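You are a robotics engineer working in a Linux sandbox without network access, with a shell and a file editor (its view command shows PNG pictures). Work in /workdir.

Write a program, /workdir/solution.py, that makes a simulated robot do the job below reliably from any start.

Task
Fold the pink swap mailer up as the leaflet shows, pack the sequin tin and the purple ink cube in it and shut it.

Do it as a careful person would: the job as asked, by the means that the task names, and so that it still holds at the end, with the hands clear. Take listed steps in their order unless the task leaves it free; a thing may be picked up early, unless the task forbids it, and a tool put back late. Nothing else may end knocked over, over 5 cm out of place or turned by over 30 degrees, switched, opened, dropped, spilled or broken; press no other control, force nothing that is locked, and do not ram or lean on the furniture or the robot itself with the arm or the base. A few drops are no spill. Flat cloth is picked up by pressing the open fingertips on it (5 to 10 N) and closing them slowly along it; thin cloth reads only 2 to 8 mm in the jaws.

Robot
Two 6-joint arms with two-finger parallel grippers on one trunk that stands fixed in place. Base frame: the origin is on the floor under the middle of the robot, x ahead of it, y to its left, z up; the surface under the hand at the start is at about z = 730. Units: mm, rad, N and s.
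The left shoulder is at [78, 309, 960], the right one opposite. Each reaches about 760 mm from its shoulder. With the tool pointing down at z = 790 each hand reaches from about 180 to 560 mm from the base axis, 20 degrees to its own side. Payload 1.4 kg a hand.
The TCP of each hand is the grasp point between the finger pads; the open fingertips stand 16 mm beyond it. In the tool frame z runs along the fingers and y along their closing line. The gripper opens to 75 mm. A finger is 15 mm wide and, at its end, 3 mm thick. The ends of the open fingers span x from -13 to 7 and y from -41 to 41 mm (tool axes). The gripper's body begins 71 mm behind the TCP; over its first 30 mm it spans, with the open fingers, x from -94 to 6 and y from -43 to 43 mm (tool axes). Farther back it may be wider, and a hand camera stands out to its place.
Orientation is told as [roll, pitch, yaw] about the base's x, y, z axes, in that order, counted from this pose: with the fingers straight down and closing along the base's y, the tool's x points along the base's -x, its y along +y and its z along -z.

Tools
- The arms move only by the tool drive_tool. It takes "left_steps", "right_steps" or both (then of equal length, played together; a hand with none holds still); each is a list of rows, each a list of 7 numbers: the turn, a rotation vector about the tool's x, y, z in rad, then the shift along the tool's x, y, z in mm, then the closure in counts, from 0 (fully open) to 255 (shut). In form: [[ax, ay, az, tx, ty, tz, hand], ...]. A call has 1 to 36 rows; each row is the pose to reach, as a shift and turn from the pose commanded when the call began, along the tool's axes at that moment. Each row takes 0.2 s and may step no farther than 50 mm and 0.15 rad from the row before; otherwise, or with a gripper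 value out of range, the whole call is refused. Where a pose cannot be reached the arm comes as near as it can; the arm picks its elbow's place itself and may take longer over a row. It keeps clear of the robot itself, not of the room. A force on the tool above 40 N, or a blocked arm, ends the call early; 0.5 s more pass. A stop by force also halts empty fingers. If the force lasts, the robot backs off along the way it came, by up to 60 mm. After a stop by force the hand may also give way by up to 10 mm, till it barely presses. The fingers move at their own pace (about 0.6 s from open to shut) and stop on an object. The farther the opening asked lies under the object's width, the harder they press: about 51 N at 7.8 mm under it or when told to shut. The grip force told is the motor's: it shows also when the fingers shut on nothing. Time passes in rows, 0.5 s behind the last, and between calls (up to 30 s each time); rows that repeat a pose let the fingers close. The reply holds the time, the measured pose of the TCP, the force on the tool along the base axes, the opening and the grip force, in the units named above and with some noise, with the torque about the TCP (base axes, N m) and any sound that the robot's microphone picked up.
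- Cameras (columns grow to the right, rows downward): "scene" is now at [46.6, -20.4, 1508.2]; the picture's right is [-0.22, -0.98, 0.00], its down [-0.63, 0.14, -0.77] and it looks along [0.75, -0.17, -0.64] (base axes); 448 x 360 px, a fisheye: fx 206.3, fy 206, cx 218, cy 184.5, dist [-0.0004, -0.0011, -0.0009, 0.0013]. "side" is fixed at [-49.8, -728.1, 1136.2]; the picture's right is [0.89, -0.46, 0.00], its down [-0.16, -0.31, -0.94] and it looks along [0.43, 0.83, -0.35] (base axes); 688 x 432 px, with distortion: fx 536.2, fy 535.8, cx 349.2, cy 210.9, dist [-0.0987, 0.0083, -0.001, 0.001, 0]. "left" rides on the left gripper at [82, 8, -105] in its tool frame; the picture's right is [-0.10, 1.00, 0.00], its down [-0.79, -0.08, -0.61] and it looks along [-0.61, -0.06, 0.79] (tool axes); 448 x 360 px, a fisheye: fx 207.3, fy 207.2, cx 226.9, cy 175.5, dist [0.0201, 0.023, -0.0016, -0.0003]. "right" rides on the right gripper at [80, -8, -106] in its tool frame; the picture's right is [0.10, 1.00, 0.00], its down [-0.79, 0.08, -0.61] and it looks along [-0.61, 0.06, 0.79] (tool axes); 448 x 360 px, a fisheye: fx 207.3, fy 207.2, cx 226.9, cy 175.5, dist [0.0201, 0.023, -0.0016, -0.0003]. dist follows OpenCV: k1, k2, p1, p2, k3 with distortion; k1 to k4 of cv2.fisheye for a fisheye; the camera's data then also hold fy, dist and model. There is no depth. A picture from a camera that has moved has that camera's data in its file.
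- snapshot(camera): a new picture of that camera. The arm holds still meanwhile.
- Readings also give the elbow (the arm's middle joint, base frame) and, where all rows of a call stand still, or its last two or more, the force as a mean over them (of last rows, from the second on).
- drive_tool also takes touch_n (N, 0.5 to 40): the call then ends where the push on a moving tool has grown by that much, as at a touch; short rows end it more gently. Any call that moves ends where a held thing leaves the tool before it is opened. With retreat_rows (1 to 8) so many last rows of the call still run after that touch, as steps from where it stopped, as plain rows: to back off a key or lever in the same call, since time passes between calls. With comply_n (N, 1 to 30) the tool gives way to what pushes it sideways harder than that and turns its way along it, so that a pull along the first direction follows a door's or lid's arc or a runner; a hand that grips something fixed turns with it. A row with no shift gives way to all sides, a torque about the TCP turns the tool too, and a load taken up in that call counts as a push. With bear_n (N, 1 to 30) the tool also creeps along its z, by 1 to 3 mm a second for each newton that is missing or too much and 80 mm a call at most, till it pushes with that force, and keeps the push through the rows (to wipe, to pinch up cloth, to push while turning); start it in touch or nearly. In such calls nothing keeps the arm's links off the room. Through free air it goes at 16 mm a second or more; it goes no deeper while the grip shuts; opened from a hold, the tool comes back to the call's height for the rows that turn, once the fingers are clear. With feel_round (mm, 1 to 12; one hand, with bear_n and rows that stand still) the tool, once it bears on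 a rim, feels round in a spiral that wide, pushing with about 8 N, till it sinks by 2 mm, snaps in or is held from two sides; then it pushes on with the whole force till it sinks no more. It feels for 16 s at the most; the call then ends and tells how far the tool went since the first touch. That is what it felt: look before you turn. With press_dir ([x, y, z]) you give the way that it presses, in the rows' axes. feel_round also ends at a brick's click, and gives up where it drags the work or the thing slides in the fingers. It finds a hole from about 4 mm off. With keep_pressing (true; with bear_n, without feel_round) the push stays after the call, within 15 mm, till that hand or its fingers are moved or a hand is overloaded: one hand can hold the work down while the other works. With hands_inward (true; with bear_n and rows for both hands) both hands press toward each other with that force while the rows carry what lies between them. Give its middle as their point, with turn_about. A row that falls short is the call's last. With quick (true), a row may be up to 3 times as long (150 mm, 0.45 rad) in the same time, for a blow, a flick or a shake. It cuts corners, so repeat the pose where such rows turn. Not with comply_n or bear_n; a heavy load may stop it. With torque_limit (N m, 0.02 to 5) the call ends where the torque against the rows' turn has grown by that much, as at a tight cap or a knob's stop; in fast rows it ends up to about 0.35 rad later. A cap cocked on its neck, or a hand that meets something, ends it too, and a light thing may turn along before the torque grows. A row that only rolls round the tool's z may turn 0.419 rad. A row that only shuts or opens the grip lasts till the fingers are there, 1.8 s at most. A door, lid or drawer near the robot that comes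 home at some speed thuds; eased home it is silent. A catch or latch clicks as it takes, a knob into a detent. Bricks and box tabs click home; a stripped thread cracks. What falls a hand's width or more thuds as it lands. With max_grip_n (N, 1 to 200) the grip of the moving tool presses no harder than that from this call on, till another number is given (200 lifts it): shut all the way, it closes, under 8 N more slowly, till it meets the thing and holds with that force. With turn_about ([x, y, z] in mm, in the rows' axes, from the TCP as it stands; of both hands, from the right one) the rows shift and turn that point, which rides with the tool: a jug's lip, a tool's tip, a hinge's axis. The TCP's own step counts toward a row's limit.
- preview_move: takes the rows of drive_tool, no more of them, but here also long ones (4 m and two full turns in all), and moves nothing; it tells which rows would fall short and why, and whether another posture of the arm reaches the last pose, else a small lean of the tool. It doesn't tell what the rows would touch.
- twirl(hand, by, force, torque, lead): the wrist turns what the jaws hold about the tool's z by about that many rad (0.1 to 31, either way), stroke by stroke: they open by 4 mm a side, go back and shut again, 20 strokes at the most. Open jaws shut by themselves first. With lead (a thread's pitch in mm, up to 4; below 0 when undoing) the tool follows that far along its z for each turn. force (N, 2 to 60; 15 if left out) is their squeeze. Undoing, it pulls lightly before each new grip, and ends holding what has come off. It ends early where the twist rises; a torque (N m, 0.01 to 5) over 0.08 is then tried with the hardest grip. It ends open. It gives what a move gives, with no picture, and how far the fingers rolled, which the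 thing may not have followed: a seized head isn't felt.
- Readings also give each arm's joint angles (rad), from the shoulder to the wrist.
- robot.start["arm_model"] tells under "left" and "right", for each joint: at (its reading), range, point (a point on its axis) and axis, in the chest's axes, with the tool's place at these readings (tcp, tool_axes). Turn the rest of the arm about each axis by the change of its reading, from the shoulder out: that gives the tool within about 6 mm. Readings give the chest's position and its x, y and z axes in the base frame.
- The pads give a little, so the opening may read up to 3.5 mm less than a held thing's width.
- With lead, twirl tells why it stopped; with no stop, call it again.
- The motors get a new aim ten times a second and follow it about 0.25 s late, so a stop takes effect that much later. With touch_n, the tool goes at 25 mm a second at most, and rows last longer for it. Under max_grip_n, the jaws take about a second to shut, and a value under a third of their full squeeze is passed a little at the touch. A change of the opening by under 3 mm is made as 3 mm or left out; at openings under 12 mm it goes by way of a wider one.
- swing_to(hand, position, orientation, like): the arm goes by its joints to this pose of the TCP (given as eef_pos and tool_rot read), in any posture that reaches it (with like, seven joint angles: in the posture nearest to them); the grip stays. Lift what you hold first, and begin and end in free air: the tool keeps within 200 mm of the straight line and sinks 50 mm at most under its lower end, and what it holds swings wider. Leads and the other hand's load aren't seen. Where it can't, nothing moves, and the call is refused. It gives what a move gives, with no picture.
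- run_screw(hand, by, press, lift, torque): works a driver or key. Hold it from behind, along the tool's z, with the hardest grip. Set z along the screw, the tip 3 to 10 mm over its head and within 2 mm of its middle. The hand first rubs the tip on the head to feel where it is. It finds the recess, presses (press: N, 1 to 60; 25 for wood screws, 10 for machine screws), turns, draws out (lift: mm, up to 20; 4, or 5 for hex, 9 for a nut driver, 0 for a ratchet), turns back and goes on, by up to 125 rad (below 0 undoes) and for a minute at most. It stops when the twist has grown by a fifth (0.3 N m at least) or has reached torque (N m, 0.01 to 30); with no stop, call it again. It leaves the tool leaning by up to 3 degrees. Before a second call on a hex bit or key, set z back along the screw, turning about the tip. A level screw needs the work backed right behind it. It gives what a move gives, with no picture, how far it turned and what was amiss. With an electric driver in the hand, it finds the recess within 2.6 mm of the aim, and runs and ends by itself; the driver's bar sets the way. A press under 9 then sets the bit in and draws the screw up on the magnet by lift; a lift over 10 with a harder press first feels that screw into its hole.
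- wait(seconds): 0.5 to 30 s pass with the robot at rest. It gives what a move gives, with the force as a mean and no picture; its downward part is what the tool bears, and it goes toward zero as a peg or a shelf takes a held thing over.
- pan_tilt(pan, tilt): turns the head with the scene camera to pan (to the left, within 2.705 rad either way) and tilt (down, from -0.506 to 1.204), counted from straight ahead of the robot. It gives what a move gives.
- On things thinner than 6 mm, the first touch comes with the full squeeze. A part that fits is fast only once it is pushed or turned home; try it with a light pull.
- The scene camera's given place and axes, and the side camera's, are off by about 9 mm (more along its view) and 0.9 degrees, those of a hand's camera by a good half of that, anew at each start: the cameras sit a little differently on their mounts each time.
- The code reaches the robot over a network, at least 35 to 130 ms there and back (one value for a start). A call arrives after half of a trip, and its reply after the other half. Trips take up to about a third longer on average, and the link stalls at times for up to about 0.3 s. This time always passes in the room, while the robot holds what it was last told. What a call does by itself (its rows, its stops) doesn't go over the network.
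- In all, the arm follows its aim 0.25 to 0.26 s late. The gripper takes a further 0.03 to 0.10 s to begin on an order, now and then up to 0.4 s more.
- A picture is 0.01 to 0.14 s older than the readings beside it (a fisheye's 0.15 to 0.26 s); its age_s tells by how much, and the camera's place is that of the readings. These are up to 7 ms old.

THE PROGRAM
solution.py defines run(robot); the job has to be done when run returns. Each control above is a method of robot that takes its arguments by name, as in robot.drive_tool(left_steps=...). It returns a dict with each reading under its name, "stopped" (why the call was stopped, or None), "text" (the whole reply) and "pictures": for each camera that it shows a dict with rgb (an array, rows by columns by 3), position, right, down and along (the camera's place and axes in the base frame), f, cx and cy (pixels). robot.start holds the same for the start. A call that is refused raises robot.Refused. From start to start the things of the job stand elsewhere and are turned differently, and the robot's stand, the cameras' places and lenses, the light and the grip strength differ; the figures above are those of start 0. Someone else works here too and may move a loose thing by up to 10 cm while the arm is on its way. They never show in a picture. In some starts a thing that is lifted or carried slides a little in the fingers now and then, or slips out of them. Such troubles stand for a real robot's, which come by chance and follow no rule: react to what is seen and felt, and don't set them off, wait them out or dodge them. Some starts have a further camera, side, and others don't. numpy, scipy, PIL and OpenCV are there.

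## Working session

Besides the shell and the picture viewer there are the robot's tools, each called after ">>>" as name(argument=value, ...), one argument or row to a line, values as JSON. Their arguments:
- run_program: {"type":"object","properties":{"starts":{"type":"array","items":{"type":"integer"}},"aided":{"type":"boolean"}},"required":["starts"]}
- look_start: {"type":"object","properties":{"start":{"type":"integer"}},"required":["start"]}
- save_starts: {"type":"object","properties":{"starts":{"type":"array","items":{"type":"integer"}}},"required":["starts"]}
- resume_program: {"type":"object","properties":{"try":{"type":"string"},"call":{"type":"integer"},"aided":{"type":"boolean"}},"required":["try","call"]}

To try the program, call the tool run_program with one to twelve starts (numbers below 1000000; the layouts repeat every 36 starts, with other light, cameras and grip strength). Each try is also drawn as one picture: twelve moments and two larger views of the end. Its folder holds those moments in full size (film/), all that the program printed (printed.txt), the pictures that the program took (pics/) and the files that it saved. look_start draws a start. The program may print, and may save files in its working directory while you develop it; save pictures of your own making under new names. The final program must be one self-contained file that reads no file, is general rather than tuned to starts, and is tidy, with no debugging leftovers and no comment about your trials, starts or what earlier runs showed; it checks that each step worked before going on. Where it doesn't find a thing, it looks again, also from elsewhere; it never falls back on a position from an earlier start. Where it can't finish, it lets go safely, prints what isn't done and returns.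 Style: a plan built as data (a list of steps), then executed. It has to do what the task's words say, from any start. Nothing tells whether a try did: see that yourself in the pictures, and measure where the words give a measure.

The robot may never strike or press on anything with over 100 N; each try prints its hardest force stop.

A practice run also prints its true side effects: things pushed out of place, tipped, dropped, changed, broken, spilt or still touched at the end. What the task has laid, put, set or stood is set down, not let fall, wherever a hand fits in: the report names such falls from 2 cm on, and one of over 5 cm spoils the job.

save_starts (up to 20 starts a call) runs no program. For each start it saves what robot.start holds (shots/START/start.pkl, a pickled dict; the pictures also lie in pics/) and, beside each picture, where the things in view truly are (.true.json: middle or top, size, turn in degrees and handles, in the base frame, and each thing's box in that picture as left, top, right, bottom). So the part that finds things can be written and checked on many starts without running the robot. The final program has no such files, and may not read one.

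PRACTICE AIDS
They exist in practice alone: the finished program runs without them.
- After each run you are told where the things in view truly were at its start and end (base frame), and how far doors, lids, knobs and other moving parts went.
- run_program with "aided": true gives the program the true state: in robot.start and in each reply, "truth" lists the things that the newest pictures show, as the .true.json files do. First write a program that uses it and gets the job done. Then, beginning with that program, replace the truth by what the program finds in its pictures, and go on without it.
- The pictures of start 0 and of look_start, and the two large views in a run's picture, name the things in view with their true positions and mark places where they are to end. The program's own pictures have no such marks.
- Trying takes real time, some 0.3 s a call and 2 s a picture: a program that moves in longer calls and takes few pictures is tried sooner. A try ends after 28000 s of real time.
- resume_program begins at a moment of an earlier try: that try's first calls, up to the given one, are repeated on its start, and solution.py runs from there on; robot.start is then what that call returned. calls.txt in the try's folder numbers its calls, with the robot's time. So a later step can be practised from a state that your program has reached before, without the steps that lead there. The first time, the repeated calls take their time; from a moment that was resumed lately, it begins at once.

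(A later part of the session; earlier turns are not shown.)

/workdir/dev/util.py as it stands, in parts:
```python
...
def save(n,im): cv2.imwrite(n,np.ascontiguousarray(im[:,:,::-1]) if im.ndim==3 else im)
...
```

```bash
cd /workdir && sed -n 800,1210p solution.py
```

```text
        for k in range(max(map(len, paths.values()))):
            goal = {hand: ways[min(k, len(ways) - 1)] for hand, ways in paths.items()}
            count = 1 + int(max(max(5 * norm(b.T[:3, 3] - a.T[:3, 3]) / speed, norm(b.force - a.force) / 2.5,
                                    norm(rotvec(a.T[:3, :3].T @ b.T[:3, :3])) / .12)
                                for a, b in zip(last.values(), goal.values())))
            for hand, b in goal.items():
                a = last[hand]
                last[hand] = b = b._replace(gap=a.gap if b.gap is None else b.gap)
                for t in np.arange(1, count + 1) / count:
                    q, room = self.solve(hand, blend(a.T, b.T, t))
                    if room < -.03:
                        raise Trouble(f"the {hand} hand cannot reach there")
                    rows[hand].append(Row(q, b.tip, a.force + t * (b.force - a.force), a.gap + t * (b.gap - a.gap)))
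        self.drive(rows, hold, **options)

    def swing(self, hand, legs):
        """Takes a free hand by its joints along legs: from a posture, to a posture, with an opening."""
        rows = [self.rows[hand]._replace(tip=TIP, force=np.zeros(3))]
        for start, end, gap in legs:
            if abs(gap - rows[-1].gap) > 3:
                rows += [rows[-1]] * 2 * (len(rows) > 1) + [rows[-1]._replace(gap=gap)]
            samples = [arm_frames(hand, q)[-1] for q in np.linspace(start, end, 9)]
            steps = [inv(A) @ B for A, B in zip(samples, samples[1:])]
            count = int(.99 + 8 * max(max(norm(D[:3, 3]) / 36, norm(rotvec(D[:3, :3])) / .135) for D in steps))
            rows += [rows[-1]._replace(q=q) for q in np.linspace(start, end, count + 1)[1:]]
        self.drive({hand: rows})

    def grip(self, hand, gap, force=200):
        self.drive({hand: [self.rows[hand]._replace(gap=gap)]}, hold=3, max_grip_n=force)
        return self.opening(hand)

    def wait(self, seconds):
        self.reply, self.still = self.robot.wait(seconds=seconds), True

    def settle(self, hand, most=2):
        """Against springy card: changes the push, by a few N at most, till the working point is where it was sent."""
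        for _ in range(2):
            row, lag = self.rows[hand], self.lag(hand)
            if norm(lag) < 2:
                break
            frames = arm_frames(hand, row.q)
            J = levers(frames, apply(frames[-1], row.tip))
            more = .85 * np.linalg.solve(J.T @ (J / STIFFNESS[:, None]), lag)
            self.drive({hand: [row._replace(force=row.force + more * min(1, most / norm(more)))]}, hold=1)


# ---------------------------------------------------------------- looking and getting about

CAMERAS = ("left", "right", "scene")


def other(hand):
    return HANDS[hand == "left"]


def rest(hand):
    return over_table((300, -400 * SIDE[hand], 190), leaning(0, 5), gap=75)


class Job:
    """What the steps share: the arms, the estimate, and a map of the table."""

    def __init__(self, robot):
        self.robot, self.belief = robot, Belief()
        self.arms = Arms(robot, self.belief)
        self.found, self.attempt = False, 0
        self.pictures = {hand: [] for hand in HANDS}  # taken with open jaws
        self.inland = np.zeros(GROUND.shape[:2])  # distance to where the free table ends
        self.headroom = np.full(GROUND.shape[:2], 1e3)  # distance to what stands at its back
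        self.bench = self.station = None  # the mailer's place (x, y, yaw) while it is flat, and afterwards
        self.things = {}  # where they were last seen
        self.load = None  # the hand and the thing that it carries
        self.holders = set()  # the hands that grip the mailer

    def stance(self, side="right"):
        return Stance(self.belief.box, SIDE[side])

    def view(self, camera):
        if not self.arms.still:
            self.arms.wait(.8)
        data = self.robot.snapshot(camera=camera)["pictures"][camera]
        view = View(camera, data, self.arms.joints(camera) if camera in HANDS else None)
        if camera in HANDS and camera not in self.belief.mount:
            self.belief.mount[camera] = inv(self.arms.reading(camera)) @ view.told
        self.belief.aim(view)
        for hand in HANDS:
            view.hide_arm(self.arms.frames(hand), self.arms.opening(hand), hand == camera)
        return view

    def look(self, cameras=CAMERAS, shift=6, sweep=0, **unsure):
        """Takes pictures and finds the mailer in them, first near its believed place and then anywhere.

        It may have moved by about shift, its free creases by up to sweep, and the named creases within their ranges.
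        """
        belief = self.belief
        for crease, (low, high) in unsure.items():
            belief.expect((high - low) / 5, **{crease: (low + high) / 2})
        belief.allow(shift, bool(self.holders))
        views = [self.view(camera) for camera in cameras]
        before = belief.x.copy(), belief.P.copy()
        share, P = belief.update(views, {**belief.loosen(sweep), **unsure}) if self.found else (0, None)
        if share < .75:
            views += [] if "scene" in cameras else [self.view("scene")]
            fits = [(belief.likeness(views), share, belief.x, P)] * self.found
            belief.x = before[0].copy()
            for _ in range(1 + self.found):
                belief.x[ANGLES.stop:] = before[0][ANGLES.stop:]
                belief.search(next(view for view in views if view.name == "scene"), 70 if self.found else 180)
                share, P = belief.update(views, belief.loosen(60))
                fits.append((belief.likeness(views), share, belief.x.copy(), P))
            _, share, belief.x, P = max(fits, key=lambda fit: fit[0])
        if share < .6:
            belief.x, belief.P = before
            raise Trouble("the mailer is not seen well enough")
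        belief.P, self.found = P, True
        for view in views:
            belief.aim(view)
        return views

    def survey(self, cameras):
        """Maps the free part of the table: what has the tint of the table round the blank."""
        green, covered = np.zeros((2, *GROUND.shape[:2]), bool)
        for view in self.look(cameras):
            pixels = view.project(GROUND)
            known, tint = sample(view.known, pixels) > .9, cv2.blur(sample(view.logs @ ROSY, pixels), (3, 3))
            off_card = distance_to(sample(view.silhouette(self.belief.panels()), pixels) > 0)
            around = known & (abs(off_card - 50) < 30) & (tint < .02)
            if around.sum() > 50:
                green[known], covered[known] = tint[known] < np.median(tint[around]) + .04, off_card[known] < 20
        if not green.any():
            raise Trouble("the table is not seen")
        parts = cv2.connectedComponents(np.uint8(green | covered))[1]
        hull = cv2.convexHull(cv2.findNonZero(np.uint8(green & (parts == np.bincount(parts[green]).argmax()))))
        free = distance_to(distance_to(green | covered) > 35) > 35
        free &= cv2.fillPoly(np.zeros(free.shape, np.uint8), [hull], 1) > 0
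        self.inland = distance_to(~free)
        self.headroom = distance_to(~free & (GROUND[..., 0] > 540) & (abs(GROUND[..., 1]) < 280))

    def clearance(self, hand, q, gap, panels):
        """How far the hand and arm stay from each thing known."""
        frames = self.arms.frames(hand, q)
        balls = arm_balls(frames)
        points = np.vstack([balls[BEHIND_PALM], apply(frames[-1], np.vstack(gripper_parts(round(gap))))])
        radii = np.pad(RADII[BEHIND_PALM], (0, len(points) - len(RADII[BEHIND_PALM])))
        height = points[:, 2] - TABLE
        apart = [height + 8, self.headroom[cell(points)] + .2 * height]
        apart += [np.maximum(norm(points[:, :2] - place[:2]) - 26, height - 14) for place in self.things.values()]
        if self.found:
            apart += [CARD.distances(panels, points).min(0)]
        read = arm_balls(arm_frames(hand, q))
        beside = arm_balls(self.arms.command(other(hand), self.arms.rows[other(hand)]))
        return np.r_[(apart - radii).min(1), gap_to_pedestal(read), gap_between(read, beside, False),
                     gap_between(balls, arm_balls(self.arms.frames(other(hand))))]

    def travel(self, hand, way):
        """Takes a free hand to the way, round whatever is between."""
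        arms, panels = self.arms, self.belief.panels()
        if arms.aim(hand).force.any():
            self.let_go(hand, 20)
        here = arms.aim(hand)
        gap = here.gap if way.gap is None else way.gap

        def stops(way):
            away = unit((way.T[:3, 3] - panels[0, :3, 3]) * (1, 1, 0))
            detours = [0 * Z, -55 * way.T[:3, 2], 50 * Z, 120 * Z, 80 * away + 25 * Z, 120 * away + 110 * Z,
                       -130 * SIDE[hand] * Y + 40 * Z, -110 * way.T[:3, 2]]
            solved = [arms.solve(hand, w.T) for w in [shifted(way, by) for by in detours] + [rest(hand)]]
            return [tuple(q) if room > 0 else None for q, room in solved]

        @lru_cache(None)
        def room(a, b, gap):
            count = 2 + int(abs(np.subtract(a, b)) @ SWAY / 30)
            return np.min([self.clearance(hand, q, gap, panels) for q in np.linspace(a, b, count)], 0)

        def free(a, b, gap, wanted):
            allowed = np.minimum(tight.get(a, wanted), tight.get(b, wanted))
            return (room(a, b, gap) >= np.minimum(wanted, allowed)).all()

        starts, ends = [tuple(arms.rows[hand].q)] + stops(here)[1:], stops(way)
        if ends[0] is None:
            raise Trouble(f"the {hand} hand cannot reach there")
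        routes = sorted(([(starts[0], a, here.gap), (a, b, max(gap, here.gap)), (b, ends[0], gap)]
                         for a in starts for b in ends if a and b),
                        key=lambda legs: sum(norm(np.subtract(a, b) * SWAY) for a, b, _ in legs))
        tight = {q: room(q, q, opening) - 1.5 for q, opening in ((starts[0], here.gap), (ends[0], gap))}
        for wanted, legs in itertools.product((20, 10, 3), routes):
            q = legs[1][0] if gap > here.gap else legs[1][1]
            swept = legs + [(q, q, opening) for opening in np.arange(*sorted((gap, here.gap)), 9)[1:]]
            if all(free(*leg, wanted) for leg in swept):
                return arms.swing(hand, legs)
        raise Trouble(f"there is no free way for the {hand} hand")

    def press(self, hand, way, force):
        """Holds the card down with the shut fingertips."""
        self.travel(hand, shifted(way, 20 * Z)._replace(gap=0))
        self.arms.move({hand: [way, way._replace(force=-force * Z)]}, speed=22)

    def clamp(self, hand):
        """Shuts the jaws on the card that is between them."""
        self.holders.add(hand)
        if self.arms.grip(hand, 0) < .5:
            raise Trouble(f"the {hand} hand has missed the card")

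    def let_go(self, hand, by=45):
        """Takes the force off, opens the jaws if they hold the card, and draws the hand back."""
        arms = self.arms
        ways = [arms.aim(hand, force=np.zeros(3))]
        if hand in self.holders:
            arms.move({hand: ways})
            arms.grip(hand, arms.opening(hand) + 22)
            self.holders.remove(hand)
            ways = [arms.aim(hand)]
        exits = [drawn_back(ways[0], by), shifted(ways[0], by * Z), shifted(ways[0], by * (Z + X - SIDE[hand] * Y) / 2)]
        arms.move({hand: ways + [way for way in exits if arms.reaches(hand, [way], 0)][:1]})

    def release(self):
        for hand in sorted(self.holders):
            self.let_go(hand, 70)
        self.retire()

    def free_hands(self):
        """Sets down or lets go whatever the hands hold, and takes them clear."""
        if self.load:
            (hand, thing), self.load = self.load, None
            way = self.arms.aim(hand)
            if self.arms.grip(hand, 0, 15) > 10:
                self.arms.move({hand: [shifted(way, (TABLE + 21 - way.T[2, 3]) * Z)]}, speed=45)
            self.arms.grip(hand, thing.width + 8)
            del self.things[thing]
        for hand in sorted(HANDS, key=lambda hand: hand in self.holders):
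            self.let_go(hand, 60)
        self.retire()

    def retire(self, hands=HANDS):
        for hand in sorted(hands, key=lambda hand: SIDE[hand] * self.arms.reading(hand)[1, 3]):
            if norm(self.arms.aim(hand).T[:3, 3] - rest(hand).T[:3, 3]) > 20:
                self.travel(hand, rest(hand))


# ---------------------------------------------------------------- steps: getting ready

def find_mailer(job):
    job.robot.pan_tilt(pan=(0, -.35, .35)[job.attempt], tilt=1.12)
    job.retire()
    job.survey(["scene"])


def viewpoints(job, hand, boldness, random):
    """Poses of many kinds from which the hand's camera sees the flat blank."""
    middle, panels = apply(job.belief.box, MIDDLE), job.belief.panels()
    for _ in range(400):
        place = (middle[:2] + (400, -60 * SIDE[hand])) / 2 + random.uniform(-1, 1, 2) * (100, 190)
        toward, lean, roll = random.uniform((-40, 0, -130), (70, 65, 50)) * boldness
        way = over_table((*place, random.uniform(70, 150)),
                         leaning(outward(hand, place) + SIDE[hand] * toward, lean, SIDE[hand] * roll), gap=75)
        q, room = job.arms.solve(hand, way.T)
        sight = unit(apply(inv(way.T @ job.belief.mount[hand]), middle))
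        if room > .15 and sight[2] > .8 and sight[1] < .05 and job.clearance(hand, q, 75, panels).min() > 50:
            yield way, q


def calibrate(job, hand, boldness):
    """Shows the blank to the hand's camera from the postures that the estimate is least sure of."""
    belief, pictures, random = job.belief, job.pictures[hand], np.random.default_rng([len(boldness), job.attempt])

    def unsureness(choice):
        J = error_jacobian(job.arms.frames(hand, choice[1]), choice[1])[3:]
        return np.trace(J @ belief.P[ERRORS[hand], ERRORS[hand]] @ J.T)

    if hand not in belief.mount:
        job.view(hand)
    for bold in boldness:
        choices = list(itertools.islice(viewpoints(job, hand, bold, random), 12))
        if not choices:
            continue
        job.travel(hand, max(choices, key=unsureness)[0])
        view = job.look([hand], shift=.1)[0]
        pictures.append(view.rgb)
        mount = camera_mount(view, pictures, inv(job.arms.reading(hand)) @ view.told, job.arms.opening(hand))
        change = mount[:3, 3] - belief.mount[hand][:3, 3]
        belief.mount[hand][:3, 3] += change
        belief.error(hand)[6, 3:6] -= change
    job.retire([hand])


def choose_bench(job):
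    """Picks the place for the folding: on the table, and with room for the blank to turn."""
    def room(x):
        middle = cell((x, 30))
        return min(job.headroom[middle] - SWEEP, job.inland[middle] - 70, 25) - abs(x - 400) / 20

    job.retire()
    job.survey(CAMERAS)
    job.bench = np.array([max(range(378, 425, 2), key=room), -8, 3])
    job.station = np.array([max(job.bench[0], 408) + 12, 0, -90])


def drag(job, shift, degrees):
    """Slides the blank under both hands' fingertips, turning it about its middle."""
    box, arms, paths = job.belief.box, job.arms, {}
    middle = apply(box, MIDDLE)
    motions = [pose(middle + t * shift, turn(Z, t * degrees)) @ pose(-middle) for t in np.linspace(0, 1, 7)]
    spots = GROUND[distance_to(CARD.label_at(apply(inv(box), GROUND)) < 0) > 12][::3]

    def strokes(hand):
        best = middle - 110 * SIDE[hand] * turn(Z, -degrees / 2) @ Y
        for spot, lean in itertools.product(spots[np.argsort(norm(spots - best))[:150]], (20, 35)):
            track = np.array([apply(motion, spot) for motion in motions]) + (2.5 - TABLE) * Z
            ways = [over_table(point, leaning(outward(hand, point), lean), force=2.5 * ahead - 5 * Z, gap=0)
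                    for point, ahead in zip(track, unit(np.gradient(track, axis=0)))]
            if job.inland[cell(track)].min() > 20 and arms.reaches(hand, ways[::3], .2):
                yield ([ways[0]._replace(force=-push * Z) for push in (0, 5)] + ways
                       + [ways[-1]._replace(force=-push * Z) for push in (5, 0)])

    for hand in HANDS:
        paths[hand] = first(strokes(hand), f"the {hand} hand finds no spot to drag the blank by")
        paths[hand].append(shifted(paths[hand][-1], 60 * Z - 30 * SIDE[hand] * Y)._replace(gap=75))
        paths[hand].insert(-1, shifted(paths[hand][-2], 20 * Z))
        paths[hand].insert(0, shifted(paths[hand][0], 4 * Z))
    for hand in HANDS:
        job.travel(hand, shifted(paths[hand][0], 18 * Z))
    arms.move(paths, speed=70)


def lay_out(job):
    """Brings the blank to the bench, with its lid to the robot's left. It is turned only where it has room."""
    job.look(["scene"])
    for _ in range(12):
        shift = apply(on_table(*job.bench), MIDDLE) - apply(job.belief.box, MIDDLE)
        degrees = wrap(job.bench[2] - job.belief.x[2])
        if norm(shift) < 10 and abs(degrees) < 3.5:
            return
        degrees = np.clip(degrees, -45, 45) * (norm(shift) < 35)
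        shift /= max(1, norm(shift) / 130)
        drag(job, 1.2 * shift, 1.3 * degrees)
        yaw = job.belief.x[2] + degrees
        job.belief.x[PLACE] = *(apply(job.belief.box, MIDDLE) + shift - turn(Z, yaw) @ MIDDLE)[:2], wrap(yaw)
        job.look(HANDS, shift=12)
    raise Trouble("the blank does not come to its place")


# ---------------------------------------------------------------- steps: the tin and the cube

Grasp = namedtuple("Grasp", "hand toward lean")
PACKING_LEAN = 40  # keeps the gripper's body off the open lid


def holding(place, grasp, height=12.5, gap=None):
    return over_table((*place[:2], height), leaning(grasp.toward, grasp.lean), np.array([0, 0, 9]), gap=gap)


def grasps(job, thing, place, leans=(PACKING_LEAN, 25, 10), spare=.1):
    """The grasps with which the thing can be taken there, the easiest first."""
    panels = job.belief.panels()
    directions = wrap(place[2] + np.arange(0, 360, 90 if thing.square else 15))
    for lean, hand in itertools.product(leans, sorted(HANDS, key=lambda hand: SIDE[hand] * place[1])):
        for toward in directions[np.argsort(abs(wrap(directions - outward(hand, place))))]:
            grasp = Grasp(hand, toward, lean)
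            if job.arms.reaches(hand, [holding(place, grasp, height) for height in (12, 60)], spare):
                body = apply(holding(place, grasp).T, np.vstack(gripper_parts(75)))
                raised = body[body[:, 2] > TABLE + 10]
                if job.headroom[cell(body)].min() > 5 and CARD.distances(panels, raised).min() > 4:
                    yield grasp


def whereabouts(job, thing):
    """Where the thing may be: where it was last seen, then by new pictures from more and more places."""
    def likely(cameras, count):
        seen = [each for camera in cameras for each in thing.sightings(job.view(camera), job.headroom > 0)]
        seen.sort(key=lambda each: -each[0] - .15 * (job.inland[cell(each[1])] > 0))
        return [place for score, place in seen[:count] if score > .22]

    if thing in job.things:
        yield job.things[thing]
    job.retire()
    yield from likely(CAMERAS, 4)
    for x, hand in itertools.product((470, 330), HANDS):
        job.travel(hand, over_table((x, -220 * SIDE[hand], 170), leaning(0, 0), gap=75))
        yield from likely([hand], 1)
        job.retire()


def find(job, thing):
    """Goes to the thing till the hand's own camera shows it under the fingers."""
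    for place in whereabouts(job, thing):
        for _ in range(4):
            grasp = next(grasps(job, thing, place), None)
            if grasp is None:
                break
            steep, plain = (holding(place, grasp._replace(lean=lean), 60, 75) for lean in (14, grasp.lean))
            job.retire([other(grasp.hand)])
            job.travel(grasp.hand, steep if job.arms.reaches(grasp.hand, [steep], .3) else plain)
            score, seen = next(thing.sightings(job.view(grasp.hand), norm(GROUND[..., :2] - place[:2]) < 130))
            if score < .44:
                break
            job.things[thing] = seen
            if norm(seen[:2] - place[:2]) < 15:
                return seen
            place = seen
    raise Trouble(f"the {thing.name} is not found within reach")


def take(job, thing, grasp):
    way = holding(job.things[thing], grasp, gap=75)
    job.retire([other(grasp.hand)])
    job.travel(grasp.hand, shifted(way, 30 * Z))
    job.arms.move({grasp.hand: [way]}, speed=60, hold=2)
    if not thing.height < job.arms.grip(grasp.hand, 0, 15) < 1.2 * thing.width:
        job.arms.grip(grasp.hand, 75)
        raise Trouble(f"the {thing.name} is not in the jaws")
    job.load = grasp.hand, thing
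```

```bash
cd /workdir && python3 - <<'E'
from PIL import Image
import numpy as np
d='runs/094_start1045/pics/'
ims=[Image.open(d+n).convert('RGB') for n in ('006_scene.png','014_scene.png','016_right.png','015_left.png')]
W=Image.new('RGB',(1344,900))
W.paste(ims[0].crop((140,90,308,215)).resize((672,500),Image.NEAREST),(0,0))
W.paste(ims[1].crop((120,90,288,215)).resize((672,500),Image.NEAREST),(672,0))
W.paste(ims[2],(0,520));W.paste(ims[3],(672,520))
W.save('/tmp/a1045.png')
a=np.array(ims[0]);print(a[165,185:215])
E
ls dev; ls shots | wc -l
```

```text
[[255 255 249]
 [255 255 250]
 [253 253 247]
 [254 254 251]
 [255 255 254]
 [255 255 253]
 [255 255 253]
 [255 255 254]
 [255 255 254]
 [253 254 253]
 [254 255 254]
 [255 255 255]
 [255 255 255]
 [255 255 255]
 [255 255 254]
 [253 252 252]
 [255 254 254]
 [255 255 251]
 [255 255 250]
 [255 254 248]
 [255 255 247]
 [255 254 243]
 [253 246 236]
 [249 241 233]
 [255 247 240]
 [255 250 242]
 [255 251 245]
 [255 253 248]
 [255 254 248]
 [255 253 246]]
__pycache__
box.py
build.sh
cal.pkl
cal1.py
cal2.py
cal3.py
coll.pkl
collfit.py
dry.py
ed.py
exp.py
fing.py
harness.py
idata.py
itest.py
kin.py
lg.sh
main.py
mnt.py
olddata.py
prim.py
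sheet.jpg
sm.py
sol_084.py
sol_093.py
src_083
stiff.txt
study.txt
svy.py
tmpl.py
util.py
v1.py
vdata.py
viz.py
wrap.py
36
```

View /tmp/a1045.png

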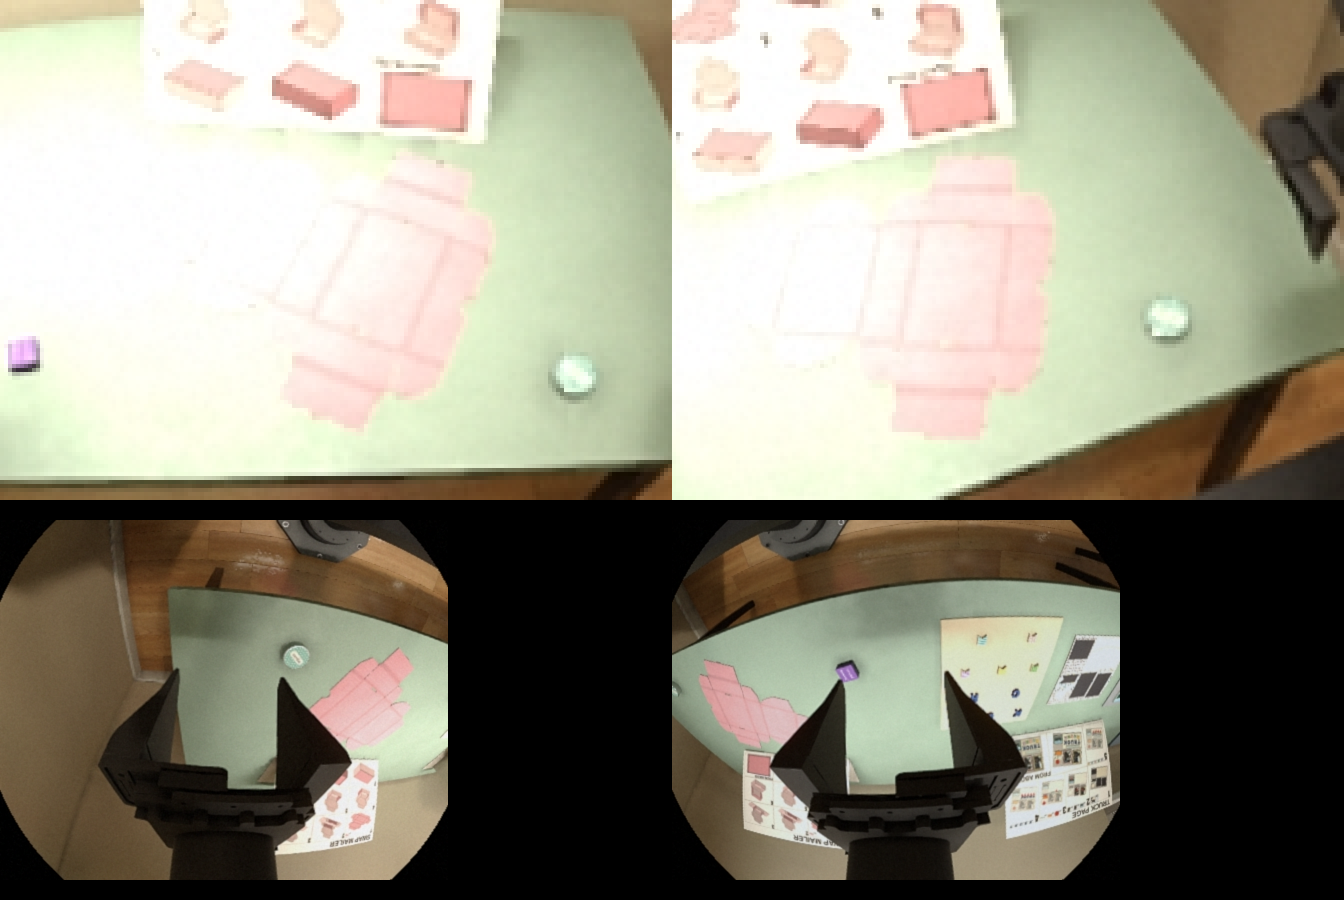

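>>> save_starts(
  starts=[2000,2001,2002,2003,2004,2005,2006,2007,2008,2009,2010,2011,2012,2013,2014,2015,2016,2017,2018,2019],
)

```text
shots/2000: start.pkl, pics/000_scene.true.json, pics/000_right.true.json, pics/000_left.true.json, pics/000_side.true.json
shots/2001: start.pkl, pics/000_scene.true.json, pics/000_right.true.json, pics/000_left.true.json, pics/000_side.true.json
shots/2002: start.pkl, pics/000_scene.true.json, pics/000_right.true.json, pics/000_left.true.json, pics/000_side.true.json
shots/2003: start.pkl, pics/000_scene.true.json, pics/000_right.true.json, pics/000_left.true.json, pics/000_side.true.json
shots/2004: start.pkl, pics/000_scene.true.json, pics/000_right.true.json, pics/000_left.true.json, pics/000_side.true.json
shots/2005: start.pkl, pics/000_scene.true.json, pics/000_right.true.json, pics/000_left.true.json, pics/000_side.true.json
shots/2006: start.pkl, pics/000_scene.true.json, pics/000_right.true.json, pics/000_left.true.json, pics/000_side.true.json
shots/2007: start.pkl, pics/000_scene.true.json, pics/000_right.true.json, pics/000_left.true.json, pics/000_side.true.json
shots/2008: start.pkl, pics/000_scene.true.json, pics/000_right.true.json, pics/000_left.true.json, pics/000_side.true.json
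shots/2009: start.pkl, pics/000_scene.true.json, pics/000_right.true.json, pics/000_left.true.json, pics/000_side.true.json
shots/2010: start.pkl, pics/000_scene.true.json, pics/000_right.true.json, pics/000_left.true.json, pics/000_side.true.json
shots/2011: start.pkl, pics/000_scene.true.json, pics/000_right.true.json, pics/000_left.true.json, pics/000_side.true.json
shots/2012: start.pkl, pics/000_scene.true.json, pics/000_right.true.json, pics/000_left.true.json, pics/000_side.true.json
shots/2013: start.pkl, pics/000_scene.true.json, pics/000_right.true.json, pics/000_left.true.json, pics/000_side.true.json
shots/2014: start.pkl, pics/000_scene.true.json, pics/000_right.true.json, pics/000_left.true.json, pics/000_side.true.json
shots/2015: start.pkl, pics/000_scene.true.json, pics/000_right.true.json, pics/000_left.true.json, pics/000_side.true.json
shots/2016: start.pkl, pics/000_scene.true.json, pics/000_right.true.json, pics/000_left.true.json, pics/000_side.true.json
shots/2017: start.pkl, pics/000_scene.true.json, pics/000_right.true.json, pics/000_left.true.json, pics/000_side.true.json
shots/2018: start.pkl, pics/000_scene.true.json, pics/000_right.true.json, pics/000_left.true.json, pics/000_side.true.json
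shots/2019: start.pkl, pics/000_scene.true.json, pics/000_right.true.json, pics/000_left.true.json, pics/000_side.true.json
```

```bash
cd /workdir && sed -n 1210,1520p solution.py
```

```text
    job.load = grasp.hand, thing


def set_down(job, ways):
    """Carries the load through the ways and stands it at the last."""
    hand, thing = job.load
    job.arms.move({hand: ways[:-1]})
    job.arms.move({hand: [ways[-1], ways[-1]._replace(force=-2 * Z), ways[-1]]}, speed=45, hold=1)
    job.arms.grip(hand, job.arms.opening(hand) + 9)
    job.load, job.things[thing] = None, np.r_[apply(ways[-1].T, ways[-1].tip)[:2], heading(ways[-1].T[:3, 2])]


def passage(job, thing, hand, start, end):
    """Ways close over the table from start to end, straight or bowed, that keep the load off the other things."""
    panels, others = job.belief.panels(), [place for each, place in job.things.items() if each is not thing]
    for bow in (0, 50, -50, 100):
        ways = [shifted(start._replace(T=blend(start.T, end.T, t)), 4 * t * (1 - t) * bow * X)
                for t in np.linspace(0, 1, 9)]
        track = np.array([apply(way.T, way.tip) for way in ways[1:]])
        if (job.arms.reaches(hand, ways) and CARD.distances(panels, track + 15 * Z).min() > 36
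                and all(norm(track[:, :2] - place[:2]).min() > 60 for place in others)):
            return ways
    return None


def move_to_clear(job, thing, clear):
    """Stands the thing at the nearest place that is clear by that map, and from which it can be packed."""
    place = job.things[thing]
    merit = np.minimum.reduce([clear, job.inland - 50, job.headroom - 70]).clip(max=15)
    merit -= norm(GROUND[..., :2] - place[:2]) / 15
    choices = list(itertools.islice(grasps(job, thing, place), 2))

    def moves():
        for spot, grasp in itertools.product(GROUND.reshape(-1, 3)[np.argsort(-merit, axis=None)[:4000:7]], choices):
            there = next(grasps(job, thing, (*spot[:2], outward(grasp.hand, spot)), [grasp.lean], .2), None)
            if there is None or there.hand != grasp.hand:
                continue
            if any(grasps(job, thing, (*spot[:2], there.toward), [PACKING_LEAN], .2)):
                ways = passage(job, thing, grasp.hand, holding(place, grasp, 27), holding(spot, there, 27))
                if ways:
                    yield grasp, ways + [holding(spot, there)]

    grasp, ways = first(moves(), f"there is no free place for the {thing.name}")
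    take(job, thing, grasp)
    set_down(job, ways)
    job.let_go(grasp.hand)


def put_aside(job, thing):
    """Stands the thing clear of where the blank and the hands will pass, if it is not there already."""
    track = np.linspace(apply(job.belief.box, MIDDLE), apply(on_table(*job.bench), MIDDLE), 12)
    clear = np.minimum(norm(GROUND[:, :, None] - track).min(2) - SWEEP - 40,
                       280 * (norm((GROUND[..., :2] - (job.bench[0] + 15, 10)) / (250, 305)) - 1))
    if clear[cell(find(job, thing))] < 0:
        move_to_clear(job, thing, clear)
    job.retire()


# ---------------------------------------------------------------- steps: the front and back walls
# The blank lies with its lid to the left. The left hand lifts it, the right hand holds it down.

def springiness(angle, length):
    """The torque, in N mm, with which a crease of that length resists at that angle."""
    return (20 + .75 * angle) * length / 157


def hold_down(job, y):
    job.press("right", job.stance()((0, y, 3), leaning(70, 38)), 20)


def pry_tuck(job, lean):
    """Lifts the tuck's end with the side of a fingertip, so that it comes to rest a little off the table."""
    def pad(angle, reach=141, pinch=0, lift=0):
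        point, force = reach * cs(angle) + (99.4, 0), lift * cs(angle + 90) - pinch * cs(angle)
        return job.stance()((0, *point), sideways(-lean), TIP + 18.5 * Y, (0, *force), gap=37.5)

    job.travel("left", pad(8, 149))
    job.look(["left"], shift=2)
    job.arms.move({"left": [pad(0, 147), pad(0, 147, 0, -3), pad(0, 141, 4, -3)]}, speed=40)
    job.arms.move({"left": [pad(angle, 141, 4, .45) for angle in (0, 3, 10, 20, 30, 40, 48)]}, speed=100)
    job.arms.move({"left": [pad(48), pad(45, 165), pad(24, 175)]})
    job.look(HANDS, lid=(0, 30))


def by_tuck(at, front, back, lid, tuck, pull=0, gap=None):
    """The way that holds the tuck while the creases are at these angles and the front wall lies flat."""
    *slopes, slope = np.cumsum([front, back, lid, tuck])
    point = cs(np.r_[slopes, slope]) @ (102, 48, 99.5, 10) + (-51, .75)
    return at((0, *point), sideways(slope - 90), force=(0, *pull * cs(slope + 8)), gap=gap)


def take_tuck(job):
    """Takes the tuck in the left hand: in the air if it stands high, else with one finger sliding in under it."""
    def height():
        return job.belief.point("tuck", (0, 240, 0))[2] - TABLE

    if "left" in job.holders:
        return
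    job.look()
    if height() < 14:
        hold_down(job, 62)
        for lean in (7, 9, 5, 12, 3, 15):
            pry_tuck(job, lean)
            if height() > 8:
                break
    if height() > 35:
        back, lid = job.belief["back"], job.belief["lid"]
        held = by_tuck(job.stance(), 0, back, lid, max(job.belief["tuck"], 35 - back - lid), gap=50)
        ways = [drawn_back(held, 65), held]
    else:
        ways = [job.stance()((0, y, z), sideways(-55), TIP + 25 * Y, (0, -push / 3, -push), 50)
                for y, z, push in ((268, 15, 0), (256, 3, 1.5), (232, 3, 1.5), (220, 3, 0))]
    job.travel("left", ways[0])
    job.arms.move({"left": ways[1:]}, speed=50)
    if norm(job.arms.lag("left")) > 12:
        raise Trouble("the finger has not got under the tuck")
    job.belief.expect(lid=max(job.belief["lid"], 10), tuck=15)
    job.clamp("left")


def crease_front(job):
    """Tilts the whole blank up by its tuck while the front wall is held down."""
    take_tuck(job)
    at = job.stance()
    hold_down(job, -70)
    job.arms.move({"left": [by_tuck(at, *shape) for shape in
                            ((5, 12, 12, 10), (30, 8, 5, 0, 2), (45, 8, 5, 0, 3), (58, 8, 3, 0, 4))]})
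    job.arms.wait(8)
    job.arms.move({"left": [by_tuck(at, 45, 10, 8, 0), by_tuck(at, 33, 15, 8, 0)]})
    job.let_go("right", 60)
    job.arms.move({"left": [by_tuck(at, 12, 15, 12, 8), by_tuck(at, 0, 5, 15, 15)]})
    job.belief.expect(back=3, lid=20, tuck=12)
    job.look(["right", "scene"], front=(0, 45))


def crease_back(job):
    """Lifts the lid and the back wall by the tuck while the base is held down."""
    take_tuck(job)
    at = job.stance()
    hold_down(job, 10)
    job.arms.move({"left": [by_tuck(at, 0, *shape) for shape in
                            ((30, 12, 0, 2), (55, 12, 0, 3), (72, 12, -5, 4), (88, 12, -12, 4))]})
    job.arms.move({"left": [by_tuck(at, 0, 70, 10, -5), by_tuck(at, 0, 42, 12, 0)]})
    job.let_go("left", 60)
    job.let_go("right")
    job.belief.expect(lid=16, tuck=0)
    job.look(back=(10, 60))


def raise_back(job):
    """Bends the back wall far past upright and keeps it there, so that it springs back to upright."""
    at = job.stance()

    def behind(angle, reach=38, push=None):
        push = springiness(angle, 157) / reach if push is None else push
        point = reach * cs(angle) - 3 * cs(angle + 90) + (51, 1)
        return at((58, *point), sideways(-np.interp(angle, (60, 130), (58, 35))), force=(0, *push * cs(angle + 90)))

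    start = job.belief["back"]
    job.press("right", at((64, -40, 3), sideways(52)), 12)
    job.travel("left", at((58, 215, 22), sideways(-58), gap=0))
    job.arms.move({"left": [behind(start - 9, 55, 0)] + [behind(angle) for angle in np.linspace(start + 10, 140, 7)]})
    job.arms.move({"left": [behind(152, push=6), behind(160 + 4 * job.attempt, push=13 + 2 * job.attempt)]})
    job.arms.wait(20)
    job.arms.move({"left": [behind(145), behind(120, push=1), behind(85, push=0), behind(65, 70, 0)]}, speed=30)
    job.let_go("left")
    job.let_go("right")
    job.belief.expect(lid=2)
    job.look(back=(65, 120), left_back_ear=(-50, 5), right_back_ear=(-50, 5))


def pinch(at, x, point, slope, slant, gap=None, force=(0, 0)):
    """The way that grips a panel which rises at that slope in the y-z plane, from its free edge and slanting inward."""
    along, inward = cs(slant)
    axes = jaws(np.r_[0, cs(slope + 90)], -np.r_[inward, along * cs(slope)])
    return at((x, *point), axes, force=(0, *force), gap=gap)


def turn_mailer(job):
    """Takes the mailer by its front wall and turns that toward the robot."""
    def wall(angle, frame=job.belief.box):
        return Stance(frame)((68, *(24 * cs(180 - angle) + (-51, 1))), sideways(90 - angle))

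    goal = job.station + (-10, 0, 20)
    scoop = [job.stance()((68, y, z), sideways(55), TIP - 25 * Y, gap=50) for y, z in ((-125, 15), (-110, 3), (-60, 3))]
    job.retire(["left"])
    job.travel("right", scoop[0])
    job.arms.move({"right": scoop[1:] + [wall(35)._replace(gap=16)]}, speed=50)
    job.clamp("right")
    turning = [wall(72 + 18 * t, blend(job.belief.box, on_table(*goal), t))
               for t in np.sin(np.linspace(0, np.pi / 2, 24)) ** 2]
    job.arms.move({"right": [wall(55)] + turning}, speed=60)
    job.arms.wait(4)
    job.arms.move({"right": [wall(angle, on_table(*goal)) for angle in (70, 52)]})
    job.let_go("right", 55)
    job.belief.x[PLACE] = goal
    job.look(shift=12, front=(25, 70), back=(75, 105))


# ---------------------------------------------------------------- steps: the ears and side walls
# From here on the front wall faces the robot. Each hand works on its own side while the other holds on.

def bring_to_station(job, hand, shallow):
    """Takes the front wall, stands it upright and brings the mailer to its station. False if it is out of reach."""
    ear_in = job.belief[hand + "_front_ear"] > 45
    x, depth, slant = (45, 37, 58) if shallow else (45, 30, 48) if ear_in else (60, 24, 35)

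    def wall(angle, reach, frame=None, **more):
        at = Stance(job.belief.box if frame is None else frame, SIDE[hand])
        return pinch(at, x, reach * cs(180 - angle) + (-51, 1), 180 - angle, slant, **more)

    job.release()
    job.look()
    above = wall(max(job.belief["front"], 55), 75, gap=40)
    if not job.arms.reaches(hand, [above], .02):
        return False
    job.travel(hand, above)
    job.look([hand], shift=2)
    angle = max(job.belief["front"], 55)
    job.travel(hand, wall(angle, 65, gap=40))
    job.arms.move({hand: [wall(angle, depth)]})
    job.clamp(hand)
    standing = wall(89 if "front" in job.belief.settled else 91, depth, on_table(*job.station), force=(0, -1))
    job.arms.move({hand: [wall(max(angle, 75), depth), standing]}, speed=50)
    job.belief.x[PLACE], job.belief.x[SLOT["front"]] = job.station, 88
    job.look(HANDS)
    return True


def hold_front(job, hand, shallow=False):
    """Has that hand hold the mailer at its station. Where it cannot reach, the other hand brings the mailer first."""
    if job.holders == {hand} or bring_to_station(job, hand, shallow):
        return
    if not all(bring_to_station(job, each, shallow) for each in (other(hand), hand)):
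        raise Trouble("the front wall is out of reach")


def fold_ear(job, hand, wall):
    """Sweeps the ear far past square, so that it springs back to square."""
    hold_front(job, other(hand))
    ear, at, aft = f"{hand}_{wall}_ear", job.stance(hand), 1 if wall == "back" else -1
    up, inward = (np.r_[0, cs(job.belief[wall] + more) * (aft, 1)] for more in (0, 90))

    def behind(angle, off=3, push=1):
        along, ahead = (cs(angle + more) @ [X, inward] for more in (0, 90))
        axes = leaning(130 + .42 * max(angle, 0), 35)
        if wall == "back":
            axes = leaning(np.interp(angle, (45, 90, 120, 150), (177, 172, 158, 130)),
                           np.interp(angle, (90, 150), (50, 35)), -105)
        return at((78.5, 51 * aft, 1) + 17 * up + 36 * along - off * ahead, axes,
                  force=push * ahead * springiness(max(angle, 0), 45) / 36, gap=0)

    start = job.belief[ear]
    job.travel(hand, behind(start - 5, 18, 0))
    job.arms.move({hand: [behind(angle) for angle in np.linspace(start, 145, 7)]}, speed=70, hold=12)
    job.arms.move({hand: [behind(angle, 6, 0) for angle in (120, 90, 60, 30)]})
    job.belief.expect(**{ear: 82})
    job.travel(hand, at((150, -20, 55), leaning(170, 40)))
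    job.look(HANDS, **{ear: (40, 120)})


def straighten_back(job, hand):
    """The side wall locks only if the back wall stands upright."""
    def behind(y, push=0):
        return job.stance(hand)((74, y, 28), leaning(180, 52, -105), force=-push * Y, gap=0)

    for push in (1.5, 3):
        if job.belief["back"] < 85:
            job.travel(hand, behind(80))
            job.arms.move({hand: [behind(58), behind(52, push)]}, speed=40, hold=15)
            job.arms.move({hand: [behind(60), behind(80)]}, speed=40)
            job.look(HANDS)


def roll_side(job, hand):
    """Raises the side wall, rolls it over the ears and presses its tab home."""
    holder, arms = other(hand), job.arms
    hold_front(job, holder)
    straighten_back(job, hand)
    outer, top, inner = (f"{hand}_{part}" for part in ("outer", "top", "inner"))

    def finger(x, z, lean, gap, which=0, force=(0, 0), y=0, slant=28):
        """which is 1 for the inner fingertip at (x, z), -1 for the outer one and 0 for their middle."""
        (c, s), (along, aft) = cs(lean), cs(slant)
        return job.stance(hand)((x, y, z), jaws(np.array([-c, 0, s]), (-s * along, aft, -c * along)),
                                np.array([5, which * gap / 2, 16]), (force[0], 0, force[1]), gap)

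    if job.belief[outer] < 20:
        held = arms.aim(holder)
        job.travel(hand, finger(215, 25, 50, 0, y=-12, slant=10))
        arms.move({holder: [shifted(held, 30 * Z)._replace(force=0 * Z)]}, speed=60)
        arms.move({hand: [finger(x, 5, 50, 0, y=-12, slant=10) for x in (200, 166)]})
        arms.move({holder: [held], hand: [finger(165, 22, 50, 0, y=-12, slant=15)]}, speed=60)
    else:
        job.travel(hand, finger(160, 40, 50, 0, y=-12, slant=20))
    job.belief.expect(**{outer: 88, top: 10, inner: 6})
    rising = ((150, 50, 50, 0, 0, (-.3, .3)), (125, 72, 50, 0, 0, (-.5, .2)),
              (100, 82, 50, 20, 1, (-.8, 0)), (75, 80, 50, 30, 1, (-.8, -.5)))
    arms.move({hand: [finger(*row, y=-12) for row in rising]}, speed=70)
    job.look([hand], shift=3)
    clicks = arms.clicks
    job.belief.expect(**{top: 90, inner: 60})
    arms.move({hand: [finger(62, 72, 30, 30, 1, (-1.5, -.7)), finger(54, 58, 0, 33, 1, (-1.5, -1.5)),
                      finger(54, 48, 0, 33, 1, (-.5, -2.5))]}, speed=40, hold=10)
    arms.move({hand: [finger(83, 33, 0, 30, -1, (0, -2.5)), finger(82, 22, 0, 26, -1, (0, -1.5)),
                      finger(82, 7, 0, 26, -1, (0, -1))]}, speed=30, hold=20)
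    job.holders.add(hand)
    arms.move({hand: [finger(82, 7, 0, 15, -1), finger(78.5, 7, 0, 3)]}, speed=30, hold=3)
    arms.grip(hand, 3, 6)
    arms.move({hand: [finger(78.5, 5, 0, 3, 0, (0, -14))]}, hold=5)
    job.let_go(hand, 70)
```

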